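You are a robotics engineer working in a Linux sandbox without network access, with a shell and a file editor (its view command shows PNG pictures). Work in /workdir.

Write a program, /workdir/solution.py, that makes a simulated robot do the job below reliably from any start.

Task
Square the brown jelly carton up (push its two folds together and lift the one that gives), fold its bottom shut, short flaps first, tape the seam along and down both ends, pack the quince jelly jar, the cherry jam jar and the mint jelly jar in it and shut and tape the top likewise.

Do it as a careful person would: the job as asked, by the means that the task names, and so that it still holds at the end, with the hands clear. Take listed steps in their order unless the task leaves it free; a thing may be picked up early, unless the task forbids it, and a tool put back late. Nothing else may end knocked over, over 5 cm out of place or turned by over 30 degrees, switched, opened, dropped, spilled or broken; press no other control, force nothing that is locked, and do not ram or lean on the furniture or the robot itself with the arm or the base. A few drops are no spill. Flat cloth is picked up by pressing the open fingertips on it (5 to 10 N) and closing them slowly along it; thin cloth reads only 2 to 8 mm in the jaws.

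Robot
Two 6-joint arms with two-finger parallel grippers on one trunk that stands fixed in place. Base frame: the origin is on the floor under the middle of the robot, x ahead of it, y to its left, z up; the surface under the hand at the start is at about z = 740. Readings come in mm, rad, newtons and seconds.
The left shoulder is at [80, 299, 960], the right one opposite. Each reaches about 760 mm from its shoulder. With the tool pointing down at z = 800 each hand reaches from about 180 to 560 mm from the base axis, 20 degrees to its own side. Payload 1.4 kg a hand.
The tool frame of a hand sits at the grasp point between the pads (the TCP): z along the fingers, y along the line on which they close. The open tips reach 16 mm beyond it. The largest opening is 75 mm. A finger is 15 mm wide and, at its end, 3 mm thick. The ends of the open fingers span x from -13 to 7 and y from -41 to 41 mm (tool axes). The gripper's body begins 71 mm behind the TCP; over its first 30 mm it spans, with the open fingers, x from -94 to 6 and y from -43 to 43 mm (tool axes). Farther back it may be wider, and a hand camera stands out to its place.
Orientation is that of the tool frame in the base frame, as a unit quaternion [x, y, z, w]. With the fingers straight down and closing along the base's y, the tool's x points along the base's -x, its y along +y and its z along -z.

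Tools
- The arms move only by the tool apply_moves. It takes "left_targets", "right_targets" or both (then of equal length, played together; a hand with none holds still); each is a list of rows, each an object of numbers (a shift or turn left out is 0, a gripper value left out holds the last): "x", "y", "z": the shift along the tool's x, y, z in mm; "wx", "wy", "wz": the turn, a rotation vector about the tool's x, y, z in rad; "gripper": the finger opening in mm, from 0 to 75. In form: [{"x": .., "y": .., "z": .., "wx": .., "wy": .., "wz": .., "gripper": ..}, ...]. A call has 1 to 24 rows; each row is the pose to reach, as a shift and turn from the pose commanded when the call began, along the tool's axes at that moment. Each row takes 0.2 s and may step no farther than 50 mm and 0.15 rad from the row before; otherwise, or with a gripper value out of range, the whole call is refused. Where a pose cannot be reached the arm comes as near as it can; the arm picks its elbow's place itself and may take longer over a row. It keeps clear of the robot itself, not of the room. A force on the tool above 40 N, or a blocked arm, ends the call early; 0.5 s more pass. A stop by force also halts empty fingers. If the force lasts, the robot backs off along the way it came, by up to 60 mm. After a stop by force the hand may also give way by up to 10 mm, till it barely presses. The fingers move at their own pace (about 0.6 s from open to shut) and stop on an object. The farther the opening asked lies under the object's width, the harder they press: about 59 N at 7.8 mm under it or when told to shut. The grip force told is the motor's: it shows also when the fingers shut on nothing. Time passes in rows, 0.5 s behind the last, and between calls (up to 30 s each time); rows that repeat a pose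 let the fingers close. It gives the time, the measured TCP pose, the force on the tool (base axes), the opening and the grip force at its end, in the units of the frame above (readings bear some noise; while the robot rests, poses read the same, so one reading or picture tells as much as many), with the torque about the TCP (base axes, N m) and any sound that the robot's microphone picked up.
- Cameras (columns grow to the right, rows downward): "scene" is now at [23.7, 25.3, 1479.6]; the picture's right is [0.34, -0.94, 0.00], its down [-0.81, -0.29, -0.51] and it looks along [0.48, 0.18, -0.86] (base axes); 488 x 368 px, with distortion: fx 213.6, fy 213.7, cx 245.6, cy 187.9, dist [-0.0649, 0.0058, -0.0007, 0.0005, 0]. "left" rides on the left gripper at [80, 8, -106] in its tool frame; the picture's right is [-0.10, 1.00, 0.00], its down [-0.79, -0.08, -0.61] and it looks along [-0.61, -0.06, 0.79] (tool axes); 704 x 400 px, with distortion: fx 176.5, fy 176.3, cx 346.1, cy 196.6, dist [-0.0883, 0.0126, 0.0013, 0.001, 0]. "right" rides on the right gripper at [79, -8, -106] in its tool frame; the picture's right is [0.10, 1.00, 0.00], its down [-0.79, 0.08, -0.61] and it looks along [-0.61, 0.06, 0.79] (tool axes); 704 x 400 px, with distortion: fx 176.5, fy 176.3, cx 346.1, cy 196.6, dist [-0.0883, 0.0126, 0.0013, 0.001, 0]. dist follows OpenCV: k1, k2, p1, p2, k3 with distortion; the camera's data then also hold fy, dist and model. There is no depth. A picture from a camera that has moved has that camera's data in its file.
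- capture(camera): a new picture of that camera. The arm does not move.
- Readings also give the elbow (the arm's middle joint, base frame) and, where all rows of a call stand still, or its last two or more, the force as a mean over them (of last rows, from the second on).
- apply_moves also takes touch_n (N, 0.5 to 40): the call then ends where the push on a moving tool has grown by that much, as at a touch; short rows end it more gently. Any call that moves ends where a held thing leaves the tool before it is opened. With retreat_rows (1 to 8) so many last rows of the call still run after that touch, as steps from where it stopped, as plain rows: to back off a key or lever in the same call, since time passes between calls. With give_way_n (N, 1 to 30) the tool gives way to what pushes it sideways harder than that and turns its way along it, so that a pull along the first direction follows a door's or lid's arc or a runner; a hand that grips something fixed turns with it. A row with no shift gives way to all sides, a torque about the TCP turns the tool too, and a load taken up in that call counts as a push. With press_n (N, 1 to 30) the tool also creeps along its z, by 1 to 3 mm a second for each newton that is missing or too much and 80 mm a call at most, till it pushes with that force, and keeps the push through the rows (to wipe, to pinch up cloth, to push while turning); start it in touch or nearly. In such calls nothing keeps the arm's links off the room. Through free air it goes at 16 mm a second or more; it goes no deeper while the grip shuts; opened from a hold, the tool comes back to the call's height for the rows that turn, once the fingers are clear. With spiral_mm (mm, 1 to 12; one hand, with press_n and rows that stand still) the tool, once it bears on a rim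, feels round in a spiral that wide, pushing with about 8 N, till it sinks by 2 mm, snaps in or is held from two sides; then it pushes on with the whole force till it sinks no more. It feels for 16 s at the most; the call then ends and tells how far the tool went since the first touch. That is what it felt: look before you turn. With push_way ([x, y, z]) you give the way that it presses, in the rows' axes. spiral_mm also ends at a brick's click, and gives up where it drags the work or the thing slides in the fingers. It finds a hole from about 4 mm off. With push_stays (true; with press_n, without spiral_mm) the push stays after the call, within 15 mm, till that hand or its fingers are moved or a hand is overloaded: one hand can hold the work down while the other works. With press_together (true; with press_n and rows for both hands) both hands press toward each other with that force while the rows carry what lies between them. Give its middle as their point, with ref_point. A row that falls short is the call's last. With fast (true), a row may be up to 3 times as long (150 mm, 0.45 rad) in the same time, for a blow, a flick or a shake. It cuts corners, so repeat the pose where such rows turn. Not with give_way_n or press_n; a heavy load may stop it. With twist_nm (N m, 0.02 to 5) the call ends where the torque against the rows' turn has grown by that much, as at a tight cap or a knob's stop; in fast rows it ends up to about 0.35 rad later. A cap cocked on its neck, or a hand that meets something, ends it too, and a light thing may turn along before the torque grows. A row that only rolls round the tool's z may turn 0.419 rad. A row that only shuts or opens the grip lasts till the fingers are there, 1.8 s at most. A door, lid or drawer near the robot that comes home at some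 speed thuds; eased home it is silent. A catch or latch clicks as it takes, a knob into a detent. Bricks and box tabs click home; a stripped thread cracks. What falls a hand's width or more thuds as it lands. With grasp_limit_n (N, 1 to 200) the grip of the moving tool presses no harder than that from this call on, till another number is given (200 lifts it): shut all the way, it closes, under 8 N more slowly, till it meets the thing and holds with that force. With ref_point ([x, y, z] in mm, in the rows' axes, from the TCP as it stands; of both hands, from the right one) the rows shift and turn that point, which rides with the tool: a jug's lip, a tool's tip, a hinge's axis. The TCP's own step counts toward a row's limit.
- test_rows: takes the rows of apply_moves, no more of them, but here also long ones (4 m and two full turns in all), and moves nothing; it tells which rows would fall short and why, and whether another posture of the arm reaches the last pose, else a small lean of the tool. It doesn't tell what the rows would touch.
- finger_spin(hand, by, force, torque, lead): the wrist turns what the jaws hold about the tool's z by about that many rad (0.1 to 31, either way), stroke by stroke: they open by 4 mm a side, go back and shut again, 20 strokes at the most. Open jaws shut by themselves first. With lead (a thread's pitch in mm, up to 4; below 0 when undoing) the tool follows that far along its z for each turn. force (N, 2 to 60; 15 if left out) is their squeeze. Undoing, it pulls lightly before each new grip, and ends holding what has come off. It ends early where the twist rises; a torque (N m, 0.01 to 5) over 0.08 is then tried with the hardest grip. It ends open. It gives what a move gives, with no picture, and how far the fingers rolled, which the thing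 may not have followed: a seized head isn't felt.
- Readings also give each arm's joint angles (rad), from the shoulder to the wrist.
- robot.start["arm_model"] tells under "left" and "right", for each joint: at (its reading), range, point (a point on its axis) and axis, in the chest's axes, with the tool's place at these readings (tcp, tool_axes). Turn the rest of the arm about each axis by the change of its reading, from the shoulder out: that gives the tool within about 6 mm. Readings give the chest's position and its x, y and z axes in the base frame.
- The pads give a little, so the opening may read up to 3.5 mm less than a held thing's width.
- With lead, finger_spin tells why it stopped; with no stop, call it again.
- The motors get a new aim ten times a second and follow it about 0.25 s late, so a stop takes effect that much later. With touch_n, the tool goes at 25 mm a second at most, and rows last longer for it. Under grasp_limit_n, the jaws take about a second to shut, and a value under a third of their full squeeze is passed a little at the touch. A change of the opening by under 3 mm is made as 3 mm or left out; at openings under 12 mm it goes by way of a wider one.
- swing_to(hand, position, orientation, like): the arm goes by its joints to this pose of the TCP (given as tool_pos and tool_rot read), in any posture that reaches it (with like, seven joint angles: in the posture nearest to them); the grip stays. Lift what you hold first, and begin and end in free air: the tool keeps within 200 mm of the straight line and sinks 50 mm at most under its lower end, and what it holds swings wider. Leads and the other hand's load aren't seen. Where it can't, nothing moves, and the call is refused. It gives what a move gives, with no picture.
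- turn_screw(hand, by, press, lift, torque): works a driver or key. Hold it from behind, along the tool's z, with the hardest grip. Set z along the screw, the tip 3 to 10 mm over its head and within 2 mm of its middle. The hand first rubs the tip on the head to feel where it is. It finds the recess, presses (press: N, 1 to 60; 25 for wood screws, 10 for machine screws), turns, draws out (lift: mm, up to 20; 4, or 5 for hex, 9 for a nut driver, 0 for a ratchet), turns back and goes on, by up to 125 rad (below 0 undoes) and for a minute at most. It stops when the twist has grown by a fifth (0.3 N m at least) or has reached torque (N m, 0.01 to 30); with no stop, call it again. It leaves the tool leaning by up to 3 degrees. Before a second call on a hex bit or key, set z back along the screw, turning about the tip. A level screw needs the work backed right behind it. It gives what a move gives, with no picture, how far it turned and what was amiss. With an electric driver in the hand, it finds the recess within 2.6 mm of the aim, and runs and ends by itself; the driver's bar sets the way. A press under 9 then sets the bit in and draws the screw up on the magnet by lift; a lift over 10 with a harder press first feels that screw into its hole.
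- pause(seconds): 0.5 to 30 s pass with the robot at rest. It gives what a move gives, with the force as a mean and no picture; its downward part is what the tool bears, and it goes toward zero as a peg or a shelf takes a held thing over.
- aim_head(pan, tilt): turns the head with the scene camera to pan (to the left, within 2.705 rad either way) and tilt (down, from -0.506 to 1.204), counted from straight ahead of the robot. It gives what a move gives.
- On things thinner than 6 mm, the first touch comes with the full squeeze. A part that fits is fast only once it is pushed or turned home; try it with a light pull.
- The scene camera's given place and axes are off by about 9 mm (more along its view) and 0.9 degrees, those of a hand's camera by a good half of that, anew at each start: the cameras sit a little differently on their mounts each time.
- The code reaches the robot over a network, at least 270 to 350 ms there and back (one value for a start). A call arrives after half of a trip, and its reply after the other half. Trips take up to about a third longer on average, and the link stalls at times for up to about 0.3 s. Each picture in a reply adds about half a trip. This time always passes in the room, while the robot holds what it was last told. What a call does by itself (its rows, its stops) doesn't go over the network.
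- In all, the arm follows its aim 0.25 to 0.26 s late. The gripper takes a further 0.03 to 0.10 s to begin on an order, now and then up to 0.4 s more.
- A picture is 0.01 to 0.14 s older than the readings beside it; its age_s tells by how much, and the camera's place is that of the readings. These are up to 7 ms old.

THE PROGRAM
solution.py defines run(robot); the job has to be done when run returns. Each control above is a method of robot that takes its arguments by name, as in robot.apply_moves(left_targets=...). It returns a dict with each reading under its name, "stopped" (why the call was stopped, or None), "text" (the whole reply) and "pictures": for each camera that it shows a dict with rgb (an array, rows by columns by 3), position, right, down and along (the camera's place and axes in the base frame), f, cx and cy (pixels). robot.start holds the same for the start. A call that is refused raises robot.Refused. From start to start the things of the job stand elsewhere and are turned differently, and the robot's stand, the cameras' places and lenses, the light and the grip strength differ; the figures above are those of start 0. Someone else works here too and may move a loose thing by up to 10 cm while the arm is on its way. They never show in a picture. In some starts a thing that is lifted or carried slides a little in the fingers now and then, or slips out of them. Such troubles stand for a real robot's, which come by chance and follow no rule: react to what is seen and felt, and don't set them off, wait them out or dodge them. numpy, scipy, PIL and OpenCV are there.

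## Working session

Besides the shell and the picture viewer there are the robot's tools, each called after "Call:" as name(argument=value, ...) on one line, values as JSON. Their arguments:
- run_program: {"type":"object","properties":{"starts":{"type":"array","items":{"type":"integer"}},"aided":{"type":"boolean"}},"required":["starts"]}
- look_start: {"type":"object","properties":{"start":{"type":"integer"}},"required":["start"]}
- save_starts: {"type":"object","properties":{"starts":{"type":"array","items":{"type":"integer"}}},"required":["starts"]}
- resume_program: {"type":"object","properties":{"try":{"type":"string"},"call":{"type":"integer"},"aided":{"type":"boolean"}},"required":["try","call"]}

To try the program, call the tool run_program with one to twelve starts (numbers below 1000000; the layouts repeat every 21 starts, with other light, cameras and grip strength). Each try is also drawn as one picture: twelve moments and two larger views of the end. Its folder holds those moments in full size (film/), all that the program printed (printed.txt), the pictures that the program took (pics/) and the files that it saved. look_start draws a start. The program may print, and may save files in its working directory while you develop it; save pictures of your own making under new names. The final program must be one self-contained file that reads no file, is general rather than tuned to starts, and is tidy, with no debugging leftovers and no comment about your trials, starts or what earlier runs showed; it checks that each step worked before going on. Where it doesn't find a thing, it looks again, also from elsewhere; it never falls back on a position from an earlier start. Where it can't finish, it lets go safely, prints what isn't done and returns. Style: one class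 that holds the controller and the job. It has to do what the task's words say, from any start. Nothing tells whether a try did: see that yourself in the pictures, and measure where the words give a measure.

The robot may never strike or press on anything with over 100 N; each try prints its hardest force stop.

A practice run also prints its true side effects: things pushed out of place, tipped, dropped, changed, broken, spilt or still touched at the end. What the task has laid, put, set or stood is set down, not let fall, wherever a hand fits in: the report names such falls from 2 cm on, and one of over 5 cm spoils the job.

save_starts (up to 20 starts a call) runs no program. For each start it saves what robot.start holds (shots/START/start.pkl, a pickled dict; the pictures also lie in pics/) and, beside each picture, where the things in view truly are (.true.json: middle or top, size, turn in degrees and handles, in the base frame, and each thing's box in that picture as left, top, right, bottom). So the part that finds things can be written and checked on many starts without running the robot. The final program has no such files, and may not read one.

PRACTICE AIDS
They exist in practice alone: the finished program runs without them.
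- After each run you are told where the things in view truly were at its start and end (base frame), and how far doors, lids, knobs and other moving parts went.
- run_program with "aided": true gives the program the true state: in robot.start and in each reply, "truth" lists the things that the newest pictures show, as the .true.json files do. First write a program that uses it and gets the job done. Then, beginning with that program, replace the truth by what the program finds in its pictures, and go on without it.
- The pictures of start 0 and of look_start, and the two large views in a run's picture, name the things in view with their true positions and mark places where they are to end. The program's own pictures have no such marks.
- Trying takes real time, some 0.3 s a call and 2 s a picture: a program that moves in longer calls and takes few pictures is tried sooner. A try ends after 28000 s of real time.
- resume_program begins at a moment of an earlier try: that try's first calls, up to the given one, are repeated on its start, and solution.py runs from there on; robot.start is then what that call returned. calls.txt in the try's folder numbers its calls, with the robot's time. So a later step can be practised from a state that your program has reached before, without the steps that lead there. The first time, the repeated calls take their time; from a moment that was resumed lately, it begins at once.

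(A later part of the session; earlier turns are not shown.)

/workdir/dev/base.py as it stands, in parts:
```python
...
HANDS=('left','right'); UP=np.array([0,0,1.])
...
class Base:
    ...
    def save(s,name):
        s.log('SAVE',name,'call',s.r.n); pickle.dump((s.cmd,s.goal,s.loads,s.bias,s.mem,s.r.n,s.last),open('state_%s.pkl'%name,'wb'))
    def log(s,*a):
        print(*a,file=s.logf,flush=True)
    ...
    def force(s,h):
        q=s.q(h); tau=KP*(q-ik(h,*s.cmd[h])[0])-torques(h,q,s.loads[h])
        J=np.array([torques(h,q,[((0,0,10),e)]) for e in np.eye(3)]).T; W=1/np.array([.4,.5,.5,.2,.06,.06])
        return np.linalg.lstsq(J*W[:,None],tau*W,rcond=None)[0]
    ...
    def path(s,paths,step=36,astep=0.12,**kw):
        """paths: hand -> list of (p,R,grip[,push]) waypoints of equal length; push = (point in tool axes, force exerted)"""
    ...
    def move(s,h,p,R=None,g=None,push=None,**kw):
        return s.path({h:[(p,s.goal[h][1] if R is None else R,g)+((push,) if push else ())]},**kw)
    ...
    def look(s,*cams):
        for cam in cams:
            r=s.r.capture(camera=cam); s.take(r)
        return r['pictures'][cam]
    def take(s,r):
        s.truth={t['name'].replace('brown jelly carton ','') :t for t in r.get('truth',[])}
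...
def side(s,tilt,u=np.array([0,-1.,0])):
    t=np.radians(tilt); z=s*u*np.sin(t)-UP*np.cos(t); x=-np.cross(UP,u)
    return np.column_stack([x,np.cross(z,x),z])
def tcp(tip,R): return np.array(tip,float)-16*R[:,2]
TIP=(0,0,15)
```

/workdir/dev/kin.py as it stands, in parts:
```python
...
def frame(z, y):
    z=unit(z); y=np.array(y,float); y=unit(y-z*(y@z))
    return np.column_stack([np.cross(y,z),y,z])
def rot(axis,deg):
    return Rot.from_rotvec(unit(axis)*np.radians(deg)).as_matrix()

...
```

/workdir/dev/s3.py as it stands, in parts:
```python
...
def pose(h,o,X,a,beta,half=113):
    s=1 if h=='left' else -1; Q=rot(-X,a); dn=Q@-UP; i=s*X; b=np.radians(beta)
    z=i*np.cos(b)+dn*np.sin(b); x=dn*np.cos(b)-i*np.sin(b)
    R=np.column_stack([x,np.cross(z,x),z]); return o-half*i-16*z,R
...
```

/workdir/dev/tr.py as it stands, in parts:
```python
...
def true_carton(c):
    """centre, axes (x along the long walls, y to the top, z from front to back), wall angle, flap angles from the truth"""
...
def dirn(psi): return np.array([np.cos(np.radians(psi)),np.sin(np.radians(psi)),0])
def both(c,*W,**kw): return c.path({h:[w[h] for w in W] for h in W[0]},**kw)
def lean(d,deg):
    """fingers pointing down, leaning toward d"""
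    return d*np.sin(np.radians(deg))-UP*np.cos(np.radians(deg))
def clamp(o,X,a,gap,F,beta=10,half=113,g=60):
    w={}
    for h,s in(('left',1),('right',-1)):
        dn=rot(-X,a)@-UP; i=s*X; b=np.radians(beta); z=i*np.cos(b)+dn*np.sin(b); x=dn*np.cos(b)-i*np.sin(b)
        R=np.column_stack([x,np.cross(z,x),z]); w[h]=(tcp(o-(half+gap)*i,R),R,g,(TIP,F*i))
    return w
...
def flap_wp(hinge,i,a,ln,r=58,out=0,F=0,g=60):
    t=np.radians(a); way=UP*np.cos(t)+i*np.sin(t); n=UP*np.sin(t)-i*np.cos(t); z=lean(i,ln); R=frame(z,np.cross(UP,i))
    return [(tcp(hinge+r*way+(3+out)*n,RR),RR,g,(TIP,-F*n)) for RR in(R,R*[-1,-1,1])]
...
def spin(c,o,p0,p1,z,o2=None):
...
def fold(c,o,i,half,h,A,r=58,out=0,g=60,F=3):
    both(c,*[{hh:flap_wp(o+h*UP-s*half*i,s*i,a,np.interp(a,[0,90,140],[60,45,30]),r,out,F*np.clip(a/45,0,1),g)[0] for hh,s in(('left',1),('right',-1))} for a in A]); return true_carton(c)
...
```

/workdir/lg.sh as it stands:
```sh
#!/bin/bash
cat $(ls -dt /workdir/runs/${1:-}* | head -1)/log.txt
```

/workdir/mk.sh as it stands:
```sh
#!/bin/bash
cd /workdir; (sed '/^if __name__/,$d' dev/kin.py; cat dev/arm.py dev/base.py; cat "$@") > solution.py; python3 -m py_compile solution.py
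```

```bash
cd /workdir && ./lg.sh | cut -c1-130; python3 v.py L 3 1.6 '*scene:100,70,400,290' '*left:200,100,500,320'
```

```text
  CARTON [388.  -2. 866.] X [ 0. -1. -0.] Y [-0.  0. -1.] open 89.5 bb=0 bt=0 fb=0 ft=1 lb=0 lt=-0 rb=-0 rt=-0
  CARTON [388.  -2. 866.] X [ 0. -1. -0.] Y [-0.  0. -1.] open 89.5 bb=0 bt=0 fb=0 ft=1 lb=0 lt=-0 rb=-0 rt=-0
  CARTON [388.  -2. 866.] X [ 0. -1. -0.] Y [-0. -0. -1.] open 89.5 bb=0 bt=1 fb=0 ft=0 lb=104 lt=-0 rb=101 rt=-0
  CARTON [388.  -2. 866.] X [ 0. -1. -0.] Y [-0. -0. -1.] open 89.4 bb=0 bt=1 fb=0 ft=0 lb=104 lt=-0 rb=102 rt=-0
[-0.16661699 -1.26664237  3.67395173]
  CARTON [388.  -2. 866.] X [ 0. -1. -0.] Y [-0. -0. -1.] open 89.4 bb=0 bt=1 fb=0 ft=0 lb=62 lt=-0 rb=61 rt=-0
#93 l [ 322  128 1034] err [ 1 -1 -4] [ 0  0 -1] F [ 2 -1 -2] [ 1 -2 -2] g 74.5
#93 r [ 323 -133 1034] err [0 1 0] [0 0 0] F [4 0 1] [ 0  1 -1] g 74.5
#94 l [322  78 991] err [ 2 -1  2] [0 0 0] F [1 0 2] [0 0 1] g 74.5
#94 r [323 -83 991] err [0 0 5] [0 0 0] F [ 2 -2  2] [-1 -2  2] g 74.5
  CARTON [388.  -2. 866.] X [ 0. -1. -0.] Y [-0. -0. -1.] open 89.4 bb=0 bt=1 fb=0 ft=0 lb=62 lt=-0 rb=61 rt=-0
SAVE over call 96
#97 l [334  66 943] err [-5  4 -9] [2 2 1] F [1 0 6] [0 0 5] g 74.5
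#97 r [335 -71 943] err [-4 -8 -8] [-2  2 -1] F [0 0 6] [ 0 -2  6] g 74.5
  CARTON [392.  -3. 866.] X [ 0. -1. -0.] Y [-0.  0. -1.] open 89.5 bb=0 bt=3 fb=4 ft=-1 lb=106 lt=-0 rb=107 rt=-0
#99 l [340  65 944] err [ -6   4 -13] [2 1 0] F [0 2 3] [ 1 -2  4] g 67.5
#99 r [341 -70 944] err [ -5  -6 -12] [-2  2  0] F [-2  0  4] [1 1 4] g 68.6
  CARTON [394.  -3. 866.] X [ 0. -1. -0.] Y [-0.  0. -1.] open 89.4 bb=0 bt=4 fb=13 ft=-2 lb=111 lt=-0 rb=112 rt=-0
#100 l [345  66 944] err [ -7   4 -14] [1 2 0] F [-3 -1  4] [ 1 -3  5] g 60.9
#100 r [346 -70 944] err [ -5  -4 -12] [-2  2  0] F [0 2 4] [0 2 5] g 61.6
  CARTON [400.  -2. 866.] X [ 0.01 -1.   -0.  ] Y [-0. -0. -1.] open 88.7 bb=0 bt=5 fb=18 ft=-2 lb=111 lt=-0 rb=111 rt=-0
#101 l [350  66 943] err [ -9   1 -14] [ 1  1 -2] F [-3 -1  4] [ 0 -5  5] g 52.8
#101 r [350 -71 943] err [ -2  -4 -13] [-2  1  0] F [4 1 6] [1 3 5] g 54.6
  CARTON [407.  -4. 866.] X [ 0.06 -1.   -0.  ] Y [-0. -0. -1.] open 87.3 bb=0 bt=6 fb=22 ft=-2 lb=109 lt=-0 rb=111 rt=-0
#102 l [354  67 942] err [-12  -4 -13] [ 0  0 -4] F [-5 -3  1] [ 0 -8  6] g 49.3
#102 r [355 -72 942] err [  2  -6 -15] [-3  0  0] F [3 0 5] [2 2 6] g 46.5
  CARTON [413.  -3. 866.] X [ 0.13 -0.99 -0.  ] Y [-0. -0. -1.] open 87.3 bb=0 bt=6 fb=24 ft=-2 lb=108 lt=-0 rb=111 rt=-0
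SAVE half call 104
#105 l [373  70 949] err [  3   4 -17] [2 0 0] F [0 0 1] [ 0 -2  2] g 60.2
#105 r [373 -74 949] err [  4  -6 -15] [-2  0  0] F [-3  0  0] [-1  2  3] g 59.5
  CARTON [448.   0. 866.] X [ 0.08 -1.    0.  ] Y [ 0.  0. -1.] open 88.4 bb=0 bt=2 fb=10 ft=-2 lb=100 lt=-0 rb=98 rt=-0
#106 l [378  71 946] err [  7   6 -14] [ 2 -1  0] F [-1  0  2] [ 0 -1  3] g 60.2
#106 r [378 -76 946] err [  7  -6 -12] [-2 -1  0] F [1 1 2] [0 1 3] g 62.6
  CARTON [447.   0. 866.] X [ 0.08 -1.   -0.  ] Y [-0. -0. -1.] open 88.4 bb=0 bt=2 fb=10 ft=-1 lb=96 lt=-0 rb=94 rt=-0
#107 l [383  74 940] err [  8   6 -12] [ 2 -2  0] F [0 0 3] [ 1 -1  2] g 65.5
#107 r [384 -78 940] err [ 10  -6 -11] [-2 -2  0] F [1 1 3] [1 2 2] g 65.5
  CARTON [447.   0. 866.] X [ 0.08 -1.   -0.  ] Y [-0. -0. -1.] open 88.4 bb=0 bt=2 fb=10 ft=-1 lb=95 lt=-0 rb=94 rt=-0
#108 l [387  76 933] err [  9   4 -10] [ 2 -2  0] F [0 0 3] [ 1 -2  2] g 70.3
#108 r [387 -80 933] err [10 -6 -8] [-2 -2  0] F [1 1 3] [1 1 3] g 69.6
  CARTON [447.   0. 866.] X [ 0.08 -1.   -0.  ] Y [-0. -0. -1.] open 88.4 bb=0 bt=2 fb=10 ft=-1 lb=98 lt=-0 rb=96 rt=-0
SAVE long1 call 110
/workdir/runs/027_start6 7 (1056, 1440, 3)
```

View /workdir/tmp/m.png

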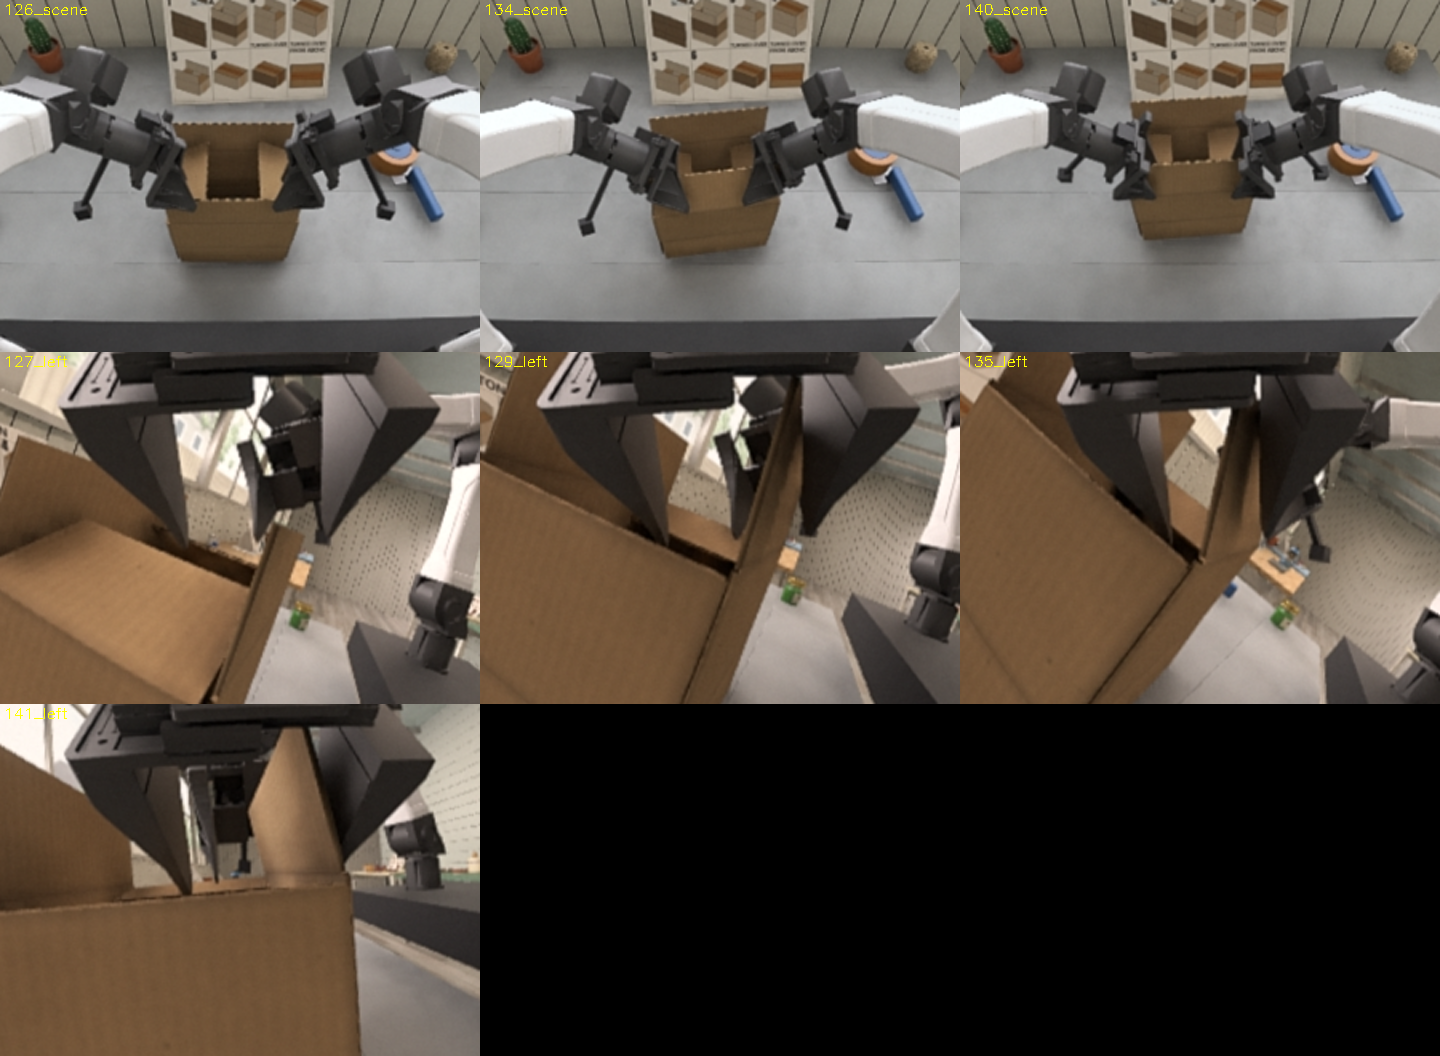

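```bash
cd /workdir && cat > dev/e18.py <<'EOF'
def run(robot):
    c=Base(robot,6,('024','stood')); c.quiet=True
    o,C,t=true_carton(c); X=C[:,0].copy(); X[2]=0
    def f(A,**k): fold(c,o,X,111.5,46.75,A,g=20,**k)
    def wait(t):
        c.last=c.r.pause(seconds=t); c.take(c.last); c.log('wait',t); true_carton(c)
    f([0],out=30); f([0,30,60,90,100]); f([80,60,40,20],F=0); wait(5)
    for k in range(3): f([60,90,100]); f([80,60,40,30],F=0)
    f([60,90,100]); wait(30); f([80,60,40,30],F=0); wait(10)
    f([60,90,100]); wait(30); wait(30); wait(30); f([80,60,40,30],F=0); wait(10)
EOF
./mk.sh dev/tr.py dev/e18.py
```

```text
(no output)
```

Call:
resume_program(try="024_start6", call=88, aided=true)

```text
start 6: the program ran to its end; ended at 325 s after 20 calls; force stops 0; side effects: none; picture: runs/028_start6/film.png
truly, at the start (base frame, mm): quince jelly jar middle [517.0, 249.0, 776.0], turned 7.0 degrees; brown jelly carton inside top [435.0, 36.0, 818.0], turned -104.0 degrees; cherry jam jar middle [635.0, -6.0, 776.0], turned -33.0 degrees; mint jelly jar middle [336.0, -267.0, 776.0], turned -78.0 degrees; brown jelly carton back bottom flap middle [356.0, -99.0, 751.0], turned to 0.0 degrees (shut 90.0, open 0.0); brown jelly carton left bottom flap middle [404.0, 80.0, 748.0], turned to 0.0 degrees (shut 90.0, open 0.0); brown jelly carton back wall middle [442.0, -121.0, 751.0], turned to 178.0 degrees (shut 90.0, open 0.0); brown jelly carton front bottom flap middle [392.0, 46.0, 742.0], turned to 0.0 degrees (shut 90.0, open 0.0); brown jelly carton left wall middle [487.0, 59.0, 748.0], turned to 2.0 degrees (shut 90.0, open 0.0); brown jelly carton back top flap middle [528.0, -142.0, 751.0], turned to 0.0 degrees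 (shut 90.0, open 0.0); brown jelly carton left top flap middle [569.0, 38.0, 748.0], turned to 0.0 degrees (shut 90.0, open 0.0); blue tape gun middle [539.0, -406.0, 769.0], turned 10.0 degrees
truly, at the end (base frame, mm): brown jelly carton middle [313.0, 0.0, 866.0], turned -90.0 degrees; quince jelly jar middle [300.0, 559.0, 776.0], turned 7.0 degrees; brown jelly carton inside top [390.0, 1.0, 911.0], turned -90.0 degrees; cherry jam jar middle [397.0, 558.0, 776.0], turned 8.0 degrees; brown jelly carton left bottom flap middle [389.0, 76.0, 931.0], turned to 63.1 degrees (shut 90.0, open 0.0); brown jelly carton right bottom flap middle [391.0, -80.0, 931.0], turned to 62.4 degrees (shut 90.0, open 0.0); brown jelly carton right wall middle [391.0, -113.0, 866.0], turned to 88.3 degrees (shut 90.0, open 0.0); brown jelly carton left wall middle [389.0, 110.0, 866.0], turned to 88.3 degrees (shut 90.0, open 0.0); brown jelly carton front bottom flap middle [313.0, 0.0, 955.0], turned to 0.1 degrees (shut 90.0, open 0.0); brown jelly carton back bottom flap middle [467.0, -3.0, 955.0], turned to 0.0 degrees (shut 90.0, open 0.0); brown jelly carton back wall middle [467.0, -3.0, 866.0], turned to 91.7 degrees (shut 90.0, open 0.0); brown jelly carton right top flap middle [391.0, -113.0, 782.0], turned to -0.0 degrees (shut 90.0, open 0.0); brown jelly carton left top flap middle [389.0, 110.0, 782.0], turned to -0.0 degrees (shut 90.0, open 0.0); brown jelly carton back top flap middle [466.0, -3.0, 778.0], turned to 1.5 degrees (shut 90.0, open 0.0); brown jelly carton front top flap middle [313.0, 0.0, 778.0], turned to 0.1 degrees (shut 90.0, open 0.0); blue tape gun middle [539.0, -406.0, 769.0], turned 10.0 degrees
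truly, parts that move: brown jelly carton back bottom flap turns from 90 (shut) to 0 (open) degrees: 0 at the start, 0 to 0 on the way, 0 at the end; brown jelly carton left bottom flap turns from 90 (shut) to 0 (open) degrees: 0 at the start, 0 to 105.8 on the way, 63.1 at the end; brown jelly carton back wall turns from 90 (shut) to 0 (open) degrees: 178 at the start, 90.5 to 178 on the way, 91.7 at the end; brown jelly carton front bottom flap turns from 90 (shut) to 0 (open) degrees: 0 at the start, 0 to 0.1 on the way, 0.1 at the end; brown jelly carton left wall turns from 90 (shut) to 0 (open) degrees: 2 at the start, 2 to 89.5 on the way, 88.3 at the end; brown jelly carton back top flap turns from 90 (shut) to 0 (open) degrees: 0 at the start, 0 to 1.7 on the way, 1.5 at the end; brown jelly carton left top flap turns from 90 (shut) to 0 (open) degrees: 0 at the start, 0 to 0 on the way, -0 at the end; brown jelly carton right bottom flap turns from 90 (shut) to 0 (open) degrees: -0 at the start, -0 to 104.7 on the way, 62.4 at the end
```

```bash
cd /workdir; ./lg.sh | sed 's/CARTON.*ft=//' | paste -sd' '
```

```text
  1 lb=0 lt=-0 rb=-0 rt=-0   1 lb=0 lt=-0 rb=-0 rt=-0   0 lb=104 lt=-0 rb=103 rt=-0   0 lb=53 lt=-0 rb=52 rt=-0 wait 5   0 lb=53 lt=-0 rb=52 rt=-0   0 lb=103 lt=-0 rb=101 rt=-0   0 lb=55 lt=-0 rb=54 rt=-0   0 lb=104 lt=-0 rb=102 rt=-0   0 lb=57 lt=-0 rb=56 rt=-0   0 lb=103 lt=-0 rb=102 rt=-0   0 lb=58 lt=-0 rb=57 rt=-0   0 lb=105 lt=-0 rb=102 rt=-0 wait 30   0 lb=105 lt=-0 rb=102 rt=-0   0 lb=62 lt=-0 rb=60 rt=-0 wait 10   0 lb=62 lt=-0 rb=60 rt=-0   0 lb=104 lt=-0 rb=105 rt=-0 wait 30   0 lb=106 lt=-0 rb=105 rt=-0 wait 30   0 lb=106 lt=-0 rb=105 rt=-0 wait 30   0 lb=106 lt=-0 rb=105 rt=-0   0 lb=63 lt=-0 rb=62 rt=-0 wait 10   0 lb=63 lt=-0 rb=62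 rt=-0
```

```bash
cd /workdir && cat > dev/e14.py <<'EOF'
def run(robot):
    c=Base(robot,6,('008','ready')); c.quiet=True
    for h in HANDS: c.move(h,c.goal[h][0]+[0,0,60])
    t=np.array([400,-110,753.]); R=side(-1,15)
    c.move('right',tcp(t+30*UP,R),R); c.move('right',tcp(t-2*UP,R)); c.move('right',tcp(t,R),push=(TIP,-25*UP))
    i=np.array([0,-1.,0]); d=np.array([1.,0,0])
    for lam,rho,g in((55,0,40),(40,25,40),(55,25,40),(45,45,40),(25,20,40),(-30,0,40),(0,30,0),(0,45,0)):
        z=lean(i,lam); R=frame(z,np.cross(z,-i))
        if lam>0: R=R@rot(UP,rho)
        else: R=rot(i,rho)@R
        pts=[np.array([x,s*(g/2+1.5),16]) for x in(-10,5) for s in(-1,1)]; pt=min(pts,key=lambda p:(R@p)[2])
        p=np.array([370,100,751.]); at=lambda q:q-R@pt
        c.move('left',at(p+25*UP),R,g); c.move('left',at(p-2*UP)); c.move('left',at(p),push=(pt,-8*UP)); out=[]
        for k in(1,0):
            c.path({'left':[(at(p+k*50*d),R,None,(pt,-8*UP))]},step=6); P,RR=c.pose('left')
            out+=[(P+RR@pt-p-k*50*d).round(),c.force('left').round(1)]
        c.log(lam,rho,g,*out,c.truth['left wall']['centre'])
        c.move('left',at(p+25*UP))
    R=side(1,15); p=np.array([400,100,751.]); c.move('left',tcp(p+25*UP,R),R,0); c.move('left',tcp(p-2*UP,R))
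    for k in(0,50,0):
        c.path({'left':[(tcp(p+k*d,R),R,0,(TIP,-15*UP))],'right':[(tcp(t+k*d,side(-1,15)),side(-1,15),0,(TIP,-15*UP))]},step=6)
        c.log(c.force('left').round(1),c.force('right').round(1),c.truth['left wall']['centre'])
EOF
./mk.sh dev/tr.py dev/e14.py
```

```text
(no output)
```

Call:
resume_program(try="008_start6", call=39, aided=true)

```text
start 6: the program ran to its end; ended at 179 s after 58 calls; force stops 0; side effects: jelly carton back is still touched; jelly carton left bottom is still touched; picture: runs/029_start6/film.png
truly, at the start (base frame, mm): quince jelly jar middle [517.0, 249.0, 776.0], turned 7.0 degrees; brown jelly carton inside top [435.0, 36.0, 818.0], turned -104.0 degrees; cherry jam jar middle [635.0, -6.0, 776.0], turned -33.0 degrees; mint jelly jar middle [336.0, -267.0, 776.0], turned -78.0 degrees; brown jelly carton back bottom flap middle [356.0, -99.0, 751.0], turned to 0.0 degrees (shut 90.0, open 0.0); brown jelly carton left bottom flap middle [404.0, 80.0, 748.0], turned to 0.0 degrees (shut 90.0, open 0.0); brown jelly carton back wall middle [442.0, -121.0, 751.0], turned to 178.0 degrees (shut 90.0, open 0.0); brown jelly carton front bottom flap middle [392.0, 46.0, 742.0], turned to 0.0 degrees (shut 90.0, open 0.0); brown jelly carton left wall middle [487.0, 59.0, 748.0], turned to 2.0 degrees (shut 90.0, open 0.0); brown jelly carton back top flap middle [528.0, -142.0, 751.0], turned to 0.0 degrees (shut 90.0, open 0.0); brown jelly carton left top flap middle [569.0, 38.0, 748.0], turned to 0.0 degrees (shut 90.0, open 0.0); blue tape gun middle [539.0, -406.0, 769.0], turned 10.0 degrees
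truly, at the end (base frame, mm): brown jelly carton middle [464.0, 38.0, 742.0], turned -118.0 degrees; quince jelly jar middle [300.0, 559.0, 776.0], turned 7.0 degrees; brown jelly carton inside top [425.0, 59.0, 818.0], turned -118.0 degrees; cherry jam jar middle [397.0, 558.0, 776.0], turned 8.0 degrees; mint jelly jar middle [273.0, -598.0, 776.0], turned -79.0 degrees; brown jelly carton left bottom flap middle [406.0, 109.0, 748.0], turned to 0.4 degrees (shut 90.0, open 0.0); brown jelly carton front bottom flap middle [386.0, 79.0, 742.0], turned to 0.0 degrees (shut 90.0, open 0.0); brown jelly carton back wall middle [394.0, -95.0, 751.0], turned to 178.0 degrees (shut 90.0, open 0.0); brown jelly carton left wall middle [481.0, 69.0, 748.0], turned to 2.0 degrees (shut 90.0, open 0.0); brown jelly carton back bottom flap middle [316.0, -53.0, 751.0], turned to 0.0 degrees (shut 90.0, open 0.0); brown jelly carton back top flap middle [473.0, -136.0, 751.0], turned to 0.0 degrees (shut 90.0, open 0.0); brown jelly carton left top flap middle [556.0, 29.0, 748.0], turned to -0.0 degrees (shut 90.0, open 0.0); blue tape gun middle [539.0, -406.0, 769.0], turned 10.0 degrees
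truly, parts that move: brown jelly carton back bottom flap turns from 90 (shut) to 0 (open) degrees: 0 at the start, 0 to 0 on the way, 0 at the end; brown jelly carton left bottom flap turns from 90 (shut) to 0 (open) degrees: 0 at the start, 0 to 0.5 on the way, 0.4 at the end; brown jelly carton back wall turns from 90 (shut) to 0 (open) degrees: 178 at the start, 178 to 178 on the way, 178 at the end; brown jelly carton front bottom flap turns from 90 (shut) to 0 (open) degrees: 0 at the start, -0.1 to 0.2 on the way, 0 at the end; brown jelly carton left wall turns from 90 (shut) to 0 (open) degrees: 2 at the start, 2 to 2 on the way, 2 at the end; brown jelly carton back top flap turns from 90 (shut) to 0 (open) degrees: 0 at the start, 0 to 0 on the way, 0 at the end; brown jelly carton left top flap turns from 90 (shut) to 0 (open) degrees: 0 at the start, 0 to 0 on the way, -0 at the end; brown jelly carton right wall turns from 90 (shut) to 0 (open) degrees: 2 at the start, 2 to 2 on the way, 2 at the end
```

```bash
cd /workdir && ./lg.sh
```

```text
55 0 40 [ 2. -5.  2.] [-2.3 -0.4 11. ] [ 4. -4.  3.] [-1.7 -0.9 11.3] [408.0, 101.0, 753.0]
40 25 40 [-45.   3.  -3.] [-10.3   4.4  18.2] [ 2. -0. -0.] [-1.5 -0.  10. ] [409.0, 101.0, 749.0]
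55 25 40 [-12.  -6.   2.] [-4.7  0.5 12.7] [19. -3.  3.] [ 2.5 -3.   7.8] [409.0, 101.0, 753.0]
45 45 40 [-43.   1.  -3.] [-11.7   6.5  20.2] [ 5. -2.  1.] [-1.1 -0.1 10.7] [410.0, 101.0, 751.0]
25 20 40 [-43.   1.  -1.] [-8.8  1.5 15.8] [ 4. -2.  0.] [-0.5 -0.3  8.7] [412.0, 100.0, 750.0]
LIMIT left [442. 101. 770.] [ 0.71  1.49  0.5   1.53  1.94 -0.88] -0.04
   !! None ['the left forearm leant on something, up to 10 N']
-30 0 40 [-26.   3.   3.] [-7.9  1.5 12.1] [20.  1.  1.] [4.6 0.7 8. ] [419.0, 100.0, 753.0]
0 30 0 [-13.  -3.  -4.] [-6.4 -0.8 14. ] [16. -5.  2.] [8.3 0.1 4.1] [447.0, 87.0, 753.0]
0 45 0 [-8. -3. -2.] [-6.7 -0.6 13.5] [ 7. -5.  1.] [ 4.9 -0.3  7.4] [480.0, 68.0, 753.0]
[-0.2 -0.4 15.9] [-4.6 -1.4 20.5] [481.0, 69.0, 748.0]
[-7.7 -0.2 21.1] [-11.5  -1.2  22.2] [481.0, 69.0, 748.0]
[-1.  -1.3 17.1] [-5.1 -1.1 20.9] [481.0, 69.0, 748.0]
```

```bash
cd /workdir && cat > dev/e19.py <<'EOF'
def run(robot):
    c=Base(robot,6,('024','stood')); c.quiet=True
    o,C,t=true_carton(c); X=C[:,0].copy(); X[2]=0
    def F(): c.log('      F',c.force('left').round(1),c.force('right').round(1))
    def f(A,o=o,**k): fold(c,o,X,111.5,46.75,A,g=20,**k); F()
    f([0],out=30)
    for a in(0,10,20,30,50,70,95): f([a],F=0)
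    c.log('drag'); d=np.array([1.,0,0])
    for k in(10,20,30,20,0,-20,0): f([95],o=o+k*d,r=35,F=4)
    o,C,t=true_carton(c); X=C[:,0].copy(); X[2]=0
    def deep(A):
        both(c,*[{hh:flap_wp(o+46.75*UP-s*111.5*X,s*X,a,np.interp(a,[0,90,150],[60,45,20]),55,0,3,20)[0] for hh,s in(('left',1),('right',-1))} for a in A]); true_carton(c); F()
    deep([95,110,125,140]); deep([150]); c.last=c.r.pause(seconds=10); c.take(c.last); true_carton(c); deep([140,120,100,80,60])
    c.path({h:[(c.goal[h][0]+[0,s*110,50],c.goal[h][1],0)] for h,s in(('left',1),('right',-1))}); c.save('shorts')
    o,C,t=spin(c,o,90,-10,890,[390,0])
    c.path({h:[(c.goal[h][0]+[0,s*40,0],c.goal[h][1],0)] for h,s in(('left',1),('right',-1))})
    i=np.cross(dirn(0),UP); o=np.array([390,0,866.])
    both(c,clamp(o+25*UP,i,0,50,0,15,78,70)); both(c,clamp(o+25*UP,i,0,0,0,15,78,70),step=12); both(c,clamp(o+25*UP,i,0,0,3,15,78,70))
    both(c,clamp(o+25*UP,i,0,0,0,15,78,70),clamp(o+25*UP,i,0,25,0,15,78,70),step=12); o,C,t=true_carton(c); c.save('aligned')
    fold(c,o,i,76.5,50.5,[0],out=25)
    for A in([0],[10],[20],[30],[50],[70],[90]): fold(c,o,i,76.5,50.5,A,r=50,F=2); F()
    c.look('scene'); true_carton(c); c.save('longs')
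EOF
./mk.sh dev/tr.py dev/e19.py
```

```text
(no output)
```

Call:
resume_program(try="024_start6", call=88, aided=true)

```text
start 6: the program ran to its end; ended at 213 s after 37 calls; force stops 0; side effects: jelly carton back bottom is still touched; jelly carton front bottom is still touched; picture: runs/030_start6/film.png
truly, at the start (base frame, mm): quince jelly jar middle [517.0, 249.0, 776.0], turned 7.0 degrees; brown jelly carton inside top [435.0, 36.0, 818.0], turned -104.0 degrees; cherry jam jar middle [635.0, -6.0, 776.0], turned -33.0 degrees; mint jelly jar middle [336.0, -267.0, 776.0], turned -78.0 degrees; brown jelly carton back bottom flap middle [356.0, -99.0, 751.0], turned to 0.0 degrees (shut 90.0, open 0.0); brown jelly carton left bottom flap middle [404.0, 80.0, 748.0], turned to 0.0 degrees (shut 90.0, open 0.0); brown jelly carton back wall middle [442.0, -121.0, 751.0], turned to 178.0 degrees (shut 90.0, open 0.0); brown jelly carton front bottom flap middle [392.0, 46.0, 742.0], turned to 0.0 degrees (shut 90.0, open 0.0); brown jelly carton left wall middle [487.0, 59.0, 748.0], turned to 2.0 degrees (shut 90.0, open 0.0); brown jelly carton back top flap middle [528.0, -142.0, 751.0], turned to 0.0 degrees (shut 90.0, open 0.0); brown jelly carton left top flap middle [569.0, 38.0, 748.0], turned to 0.0 degrees (shut 90.0, open 0.0); blue tape gun middle [539.0, -406.0, 769.0], turned 10.0 degrees
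truly, at the end (base frame, mm): brown jelly carton middle [364.0, 74.0, 866.0], turned 180.0 degrees; quince jelly jar middle [300.0, 559.0, 776.0], turned 7.0 degrees; brown jelly carton inside top [364.0, -2.0, 911.0], turned 180.0 degrees; cherry jam jar middle [397.0, 558.0, 776.0], turned 8.0 degrees; brown jelly carton front bottom flap middle [364.0, 38.0, 927.0], turned to 74.5 degrees (shut 90.0, open 0.0); brown jelly carton back bottom flap middle [357.0, -42.0, 925.0], turned to 77.5 degrees (shut 90.0, open 0.0); brown jelly carton back wall middle [357.0, -79.0, 866.0], turned to 92.6 degrees (shut 90.0, open 0.0); brown jelly carton left bottom flap middle [434.0, -1.0, 912.0], turned to 91.3 degrees (shut 90.0, open 0.0); brown jelly carton right bottom flap middle [287.0, -4.0, 912.0], turned to 92.0 degrees (shut 90.0, open 0.0); brown jelly carton left wall middle [472.0, -3.0, 866.0], turned to 87.4 degrees (shut 90.0, open 0.0); brown jelly carton right wall middle [249.0, -2.0, 866.0], turned to 87.4 degrees (shut 90.0, open 0.0); brown jelly carton back top flap middle [357.0, -79.0, 778.0], turned to 0.7 degrees (shut 90.0, open 0.0); brown jelly carton front top flap middle [364.0, 74.0, 778.0], turned to 0.1 degrees (shut 90.0, open 0.0); brown jelly carton left top flap middle [472.0, -3.0, 781.0], turned to -0.0 degrees (shut 90.0, open 0.0); brown jelly carton right top flap middle [249.0, -2.0, 781.0], turned to -0.0 degrees (shut 90.0, open 0.0); blue tape gun middle [539.0, -406.0, 769.0], turned 10.0 degrees
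truly, parts that move: brown jelly carton back bottom flap turns from 90 (shut) to 0 (open) degrees: 0 at the start, -0.1 to 77.5 on the way, 77.5 at the end; brown jelly carton left bottom flap turns from 90 (shut) to 0 (open) degrees: 0 at the start, 0 to 151.2 on the way, 91.3 at the end; brown jelly carton back wall turns from 90 (shut) to 0 (open) degrees: 178 at the start, 87.6 to 178 on the way, 92.6 at the end; brown jelly carton front bottom flap turns from 90 (shut) to 0 (open) degrees: 0 at the start, 0 to 74.5 on the way, 74.5 at the end; brown jelly carton left wall turns from 90 (shut) to 0 (open) degrees: 2 at the start, 2 to 92.4 on the way, 87.4 at the end; brown jelly carton back top flap turns from 90 (shut) to 0 (open) degrees: 0 at the start, 0 to 1.3 on the way, 0.7 at the end; brown jelly carton left top flap turns from 90 (shut) to 0 (open) degrees: 0 at the start, 0 to 0 on the way, -0 at the end; brown jelly carton right bottom flap turns from 90 (shut) to 0 (open) degrees: -0 at the start, -0 to 152.2 on the way, 92 at the end
```

```bash
cd /workdir && ./lg.sh | sed 's/Y \[[^]]*\]//; s/ [lr]t=[-0-9]*//g' | awk '/^      F/{printf "%s",$0;next}{printf "\n%s",$0}'; python3 v.py L 2 2 '*scene:100,70,400,290'
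```

```text
  CARTON [388.  -2. 866.] X [ 0. -1. -0.]  open 89.5 bb=0 bt=0 fb=0 ft=1 lb=0 rb=-0
  CARTON [388.  -2. 866.] X [ 0. -1. -0.]  open 89.5 bb=0 bt=0 fb=0 ft=1 lb=0 rb=-0      F [ 0.5 -0.9  0. ] [1.  0.7 0. ]
  CARTON [388.  -2. 866.] X [ 0. -1. -0.]  open 89.4 bb=0 bt=0 fb=0 ft=1 lb=2 rb=1      F [ 0.2 -0.1 -0.4] [-0.3  0.6 -0.2]
  CARTON [388.  -2. 866.] X [ 0. -1. -0.]  open 89.3 bb=0 bt=0 fb=0 ft=1 lb=7 rb=6      F [ 0.1  1.3 -0. ] [-0.5 -1.5  0.3]
  CARTON [388.  -2. 866.] X [ 0. -1. -0.]  open 89.3 bb=0 bt=0 fb=0 ft=1 lb=13 rb=12      F [0.3 2.7 0.6] [-0.5 -3.5  0.1]
  CARTON [388.  -2. 866.] X [ 0. -1. -0.]  open 89.3 bb=0 bt=0 fb=0 ft=1 lb=21 rb=20      F [0.1 4.  0.8] [-0.7 -4.4  1. ]
  CARTON [388.  -2. 866.] X [ 0. -1. -0.]  open 89.3 bb=0 bt=0 fb=0 ft=1 lb=40 rb=39      F [-0.1  5.2  1.6] [-0.8 -5.2  2.1]
  CARTON [388.  -2. 866.] X [ 0. -1. -0.]  open 89.3 bb=0 bt=0 fb=0 ft=1 lb=62 rb=60      F [-0.5  5.4  3.4] [-1.5 -6.1  4.1]
  CARTON [388.  -2. 866.] X [ 0. -1. -0.]  open 89.2 bb=0 bt=0 fb=0 ft=1 lb=88 rb=89      F [-0.6  3.7  4.6] [-0.9 -4.   4.1]
drag
  CARTON [388.  -2. 866.] X [ 0. -1. -0.]  open 89.1 bb=0 bt=0 fb=0 ft=1 lb=99 rb=98      F [-0.  -0.5  4.3] [0.2 0.4 4. ]
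  CARTON [388.  -2. 866.] X [ 0. -1. -0.]  open 89.1 bb=0 bt=0 fb=0 ft=1 lb=98 rb=98      F [-0.1 -1.1  4.3] [0.  1.7 4.2]
  CARTON [388.  -2. 866.] X [ 0. -1. -0.]  open 89.1 bb=0 bt=0 fb=0 ft=1 lb=98 rb=98      F [-0.1 -1.2  4.6] [-0.1  1.7  4.3]
  CARTON [388.  -2. 866.] X [ 0. -1. -0.]  open 89.1 bb=0 bt=0 fb=0 ft=1 lb=101 rb=100      F [ 0.5 -1.8  4.2] [0.5 2.1 4. ]
  CARTON [388.  -2. 866.] X [ 0. -1. -0.]  open 89.1 bb=0 bt=0 fb=0 ft=1 lb=101 rb=100      F [ 0.4 -2.2  4.1] [0.2 2.  4.6]
  CARTON [388.  -2. 866.] X [ 0. -1. -0.]  open 89.1 bb=0 bt=0 fb=0 ft=1 lb=101 rb=100      F [ 0.3 -2.5  3.6] [0.  1.7 4.8]
  CARTON [388.  -2. 866.] X [ 0. -1. -0.]  open 89.1 bb=0 bt=0 fb=0 ft=1 lb=101 rb=99      F [-0.1 -1.7  4.1] [-0.4  1.2  4.9]
  CARTON [388.  -2. 866.] X [ 0. -1. -0.]  open 89.1 bb=0 bt=0 fb=0 ft=1 lb=101 rb=99
  CARTON [388.  -2. 866.] X [ 0. -1. -0.]  open 89.1 bb=0 bt=0 fb=0 ft=1 lb=141 rb=141      F [ 0.3 -3.5  2.1] [0.2 4.  2.4]
  CARTON [388.  -2. 866.] X [ 0. -1. -0.]  open 89.1 bb=0 bt=0 fb=0 ft=1 lb=151 rb=152      F [ 0.5 -4.   1.1] [0.5 4.5 1.3]
  CARTON [388.  -2. 866.] X [ 0. -1. -0.]  open 89.1 bb=0 bt=0 fb=0 ft=1 lb=151 rb=152
  CARTON [388.  -2. 866.] X [ 0. -1. -0.]  open 89.1 bb=0 bt=0 fb=0 ft=1 lb=92 rb=92      F [ 0.2 -0.9 -1.2] [ 0.5  1.1 -1.4]
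SAVE shorts call 108
  CARTON [362.   8. 866.] X [-0.99  0.15  0.  ]  open 90.5 bb=1 bt=0 fb=1 ft=0 lb=91 rb=92
  CARTON [361.  -2. 866.] X [-1.    0.02 -0.  ]  open 87.4 bb=1 bt=0 fb=1 ft=0 lb=91 rb=92
SAVE aligned call 116
  CARTON [361.  -2. 866.] X [-1.    0.02 -0.  ]  open 87.4 bb=1 bt=0 fb=1 ft=0 lb=91 rb=92
  CARTON [361.  -2. 866.] X [-1.    0.02 -0.  ]  open 87.4 bb=1 bt=0 fb=1 ft=0 lb=91 rb=92      F [0.3 0.6 1. ] [-0.5 -0.3  0.5]
  CARTON [361.  -2. 866.] X [-1.  0. -0.]  open 87.4 bb=5 bt=0 fb=5 ft=0 lb=91 rb=92      F [-0.1  3.   0.8] [-0.2 -2.5  0.7]
  CARTON [361.  -2. 866.] X [-1.  0. -0.]  open 87.4 bb=10 bt=0 fb=10 ft=0 lb=91 rb=92      F [-0.5  5.6  1.9] [-0.8 -5.8  1.4]
  CARTON [361.  -2. 866.] X [-1.  0. -0.]  open 87.4 bb=15 bt=0 fb=15 ft=0 lb=91 rb=92      F [-0.2  7.7  2.3] [-0.7 -7.7  2.1]
  CARTON [361.  -2. 866.] X [-1.  0. -0.]  open 87.4 bb=30 bt=0 fb=34 ft=0 lb=91 rb=92      F [-0.6  9.7  4.2] [ -1.3 -10.7   4.8]
  CARTON [361.  -2. 866.] X [-1.  0. -0.]  open 87.4 bb=49 bt=1 fb=50 ft=0 lb=91 rb=92      F [-2.2 11.8  8.5] [ -2.5 -11.9   8.6]
  CARTON [361.  -2. 866.] X [-1.  0. -0.]  open 87.4 bb=78 bt=1 fb=74 ft=0 lb=91 rb=92      F [-3.2 10.7 11.6] [ -3.  -11.6  10.4]
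  CARTON [361.  -2. 866.] X [-1.  0. -0.]  open 87.4 bb=78 bt=1 fb=74 ft=0 lb=91 rb=92
SAVE longs call 125/workdir/runs/030_start6 1 (440, 600, 3)
```

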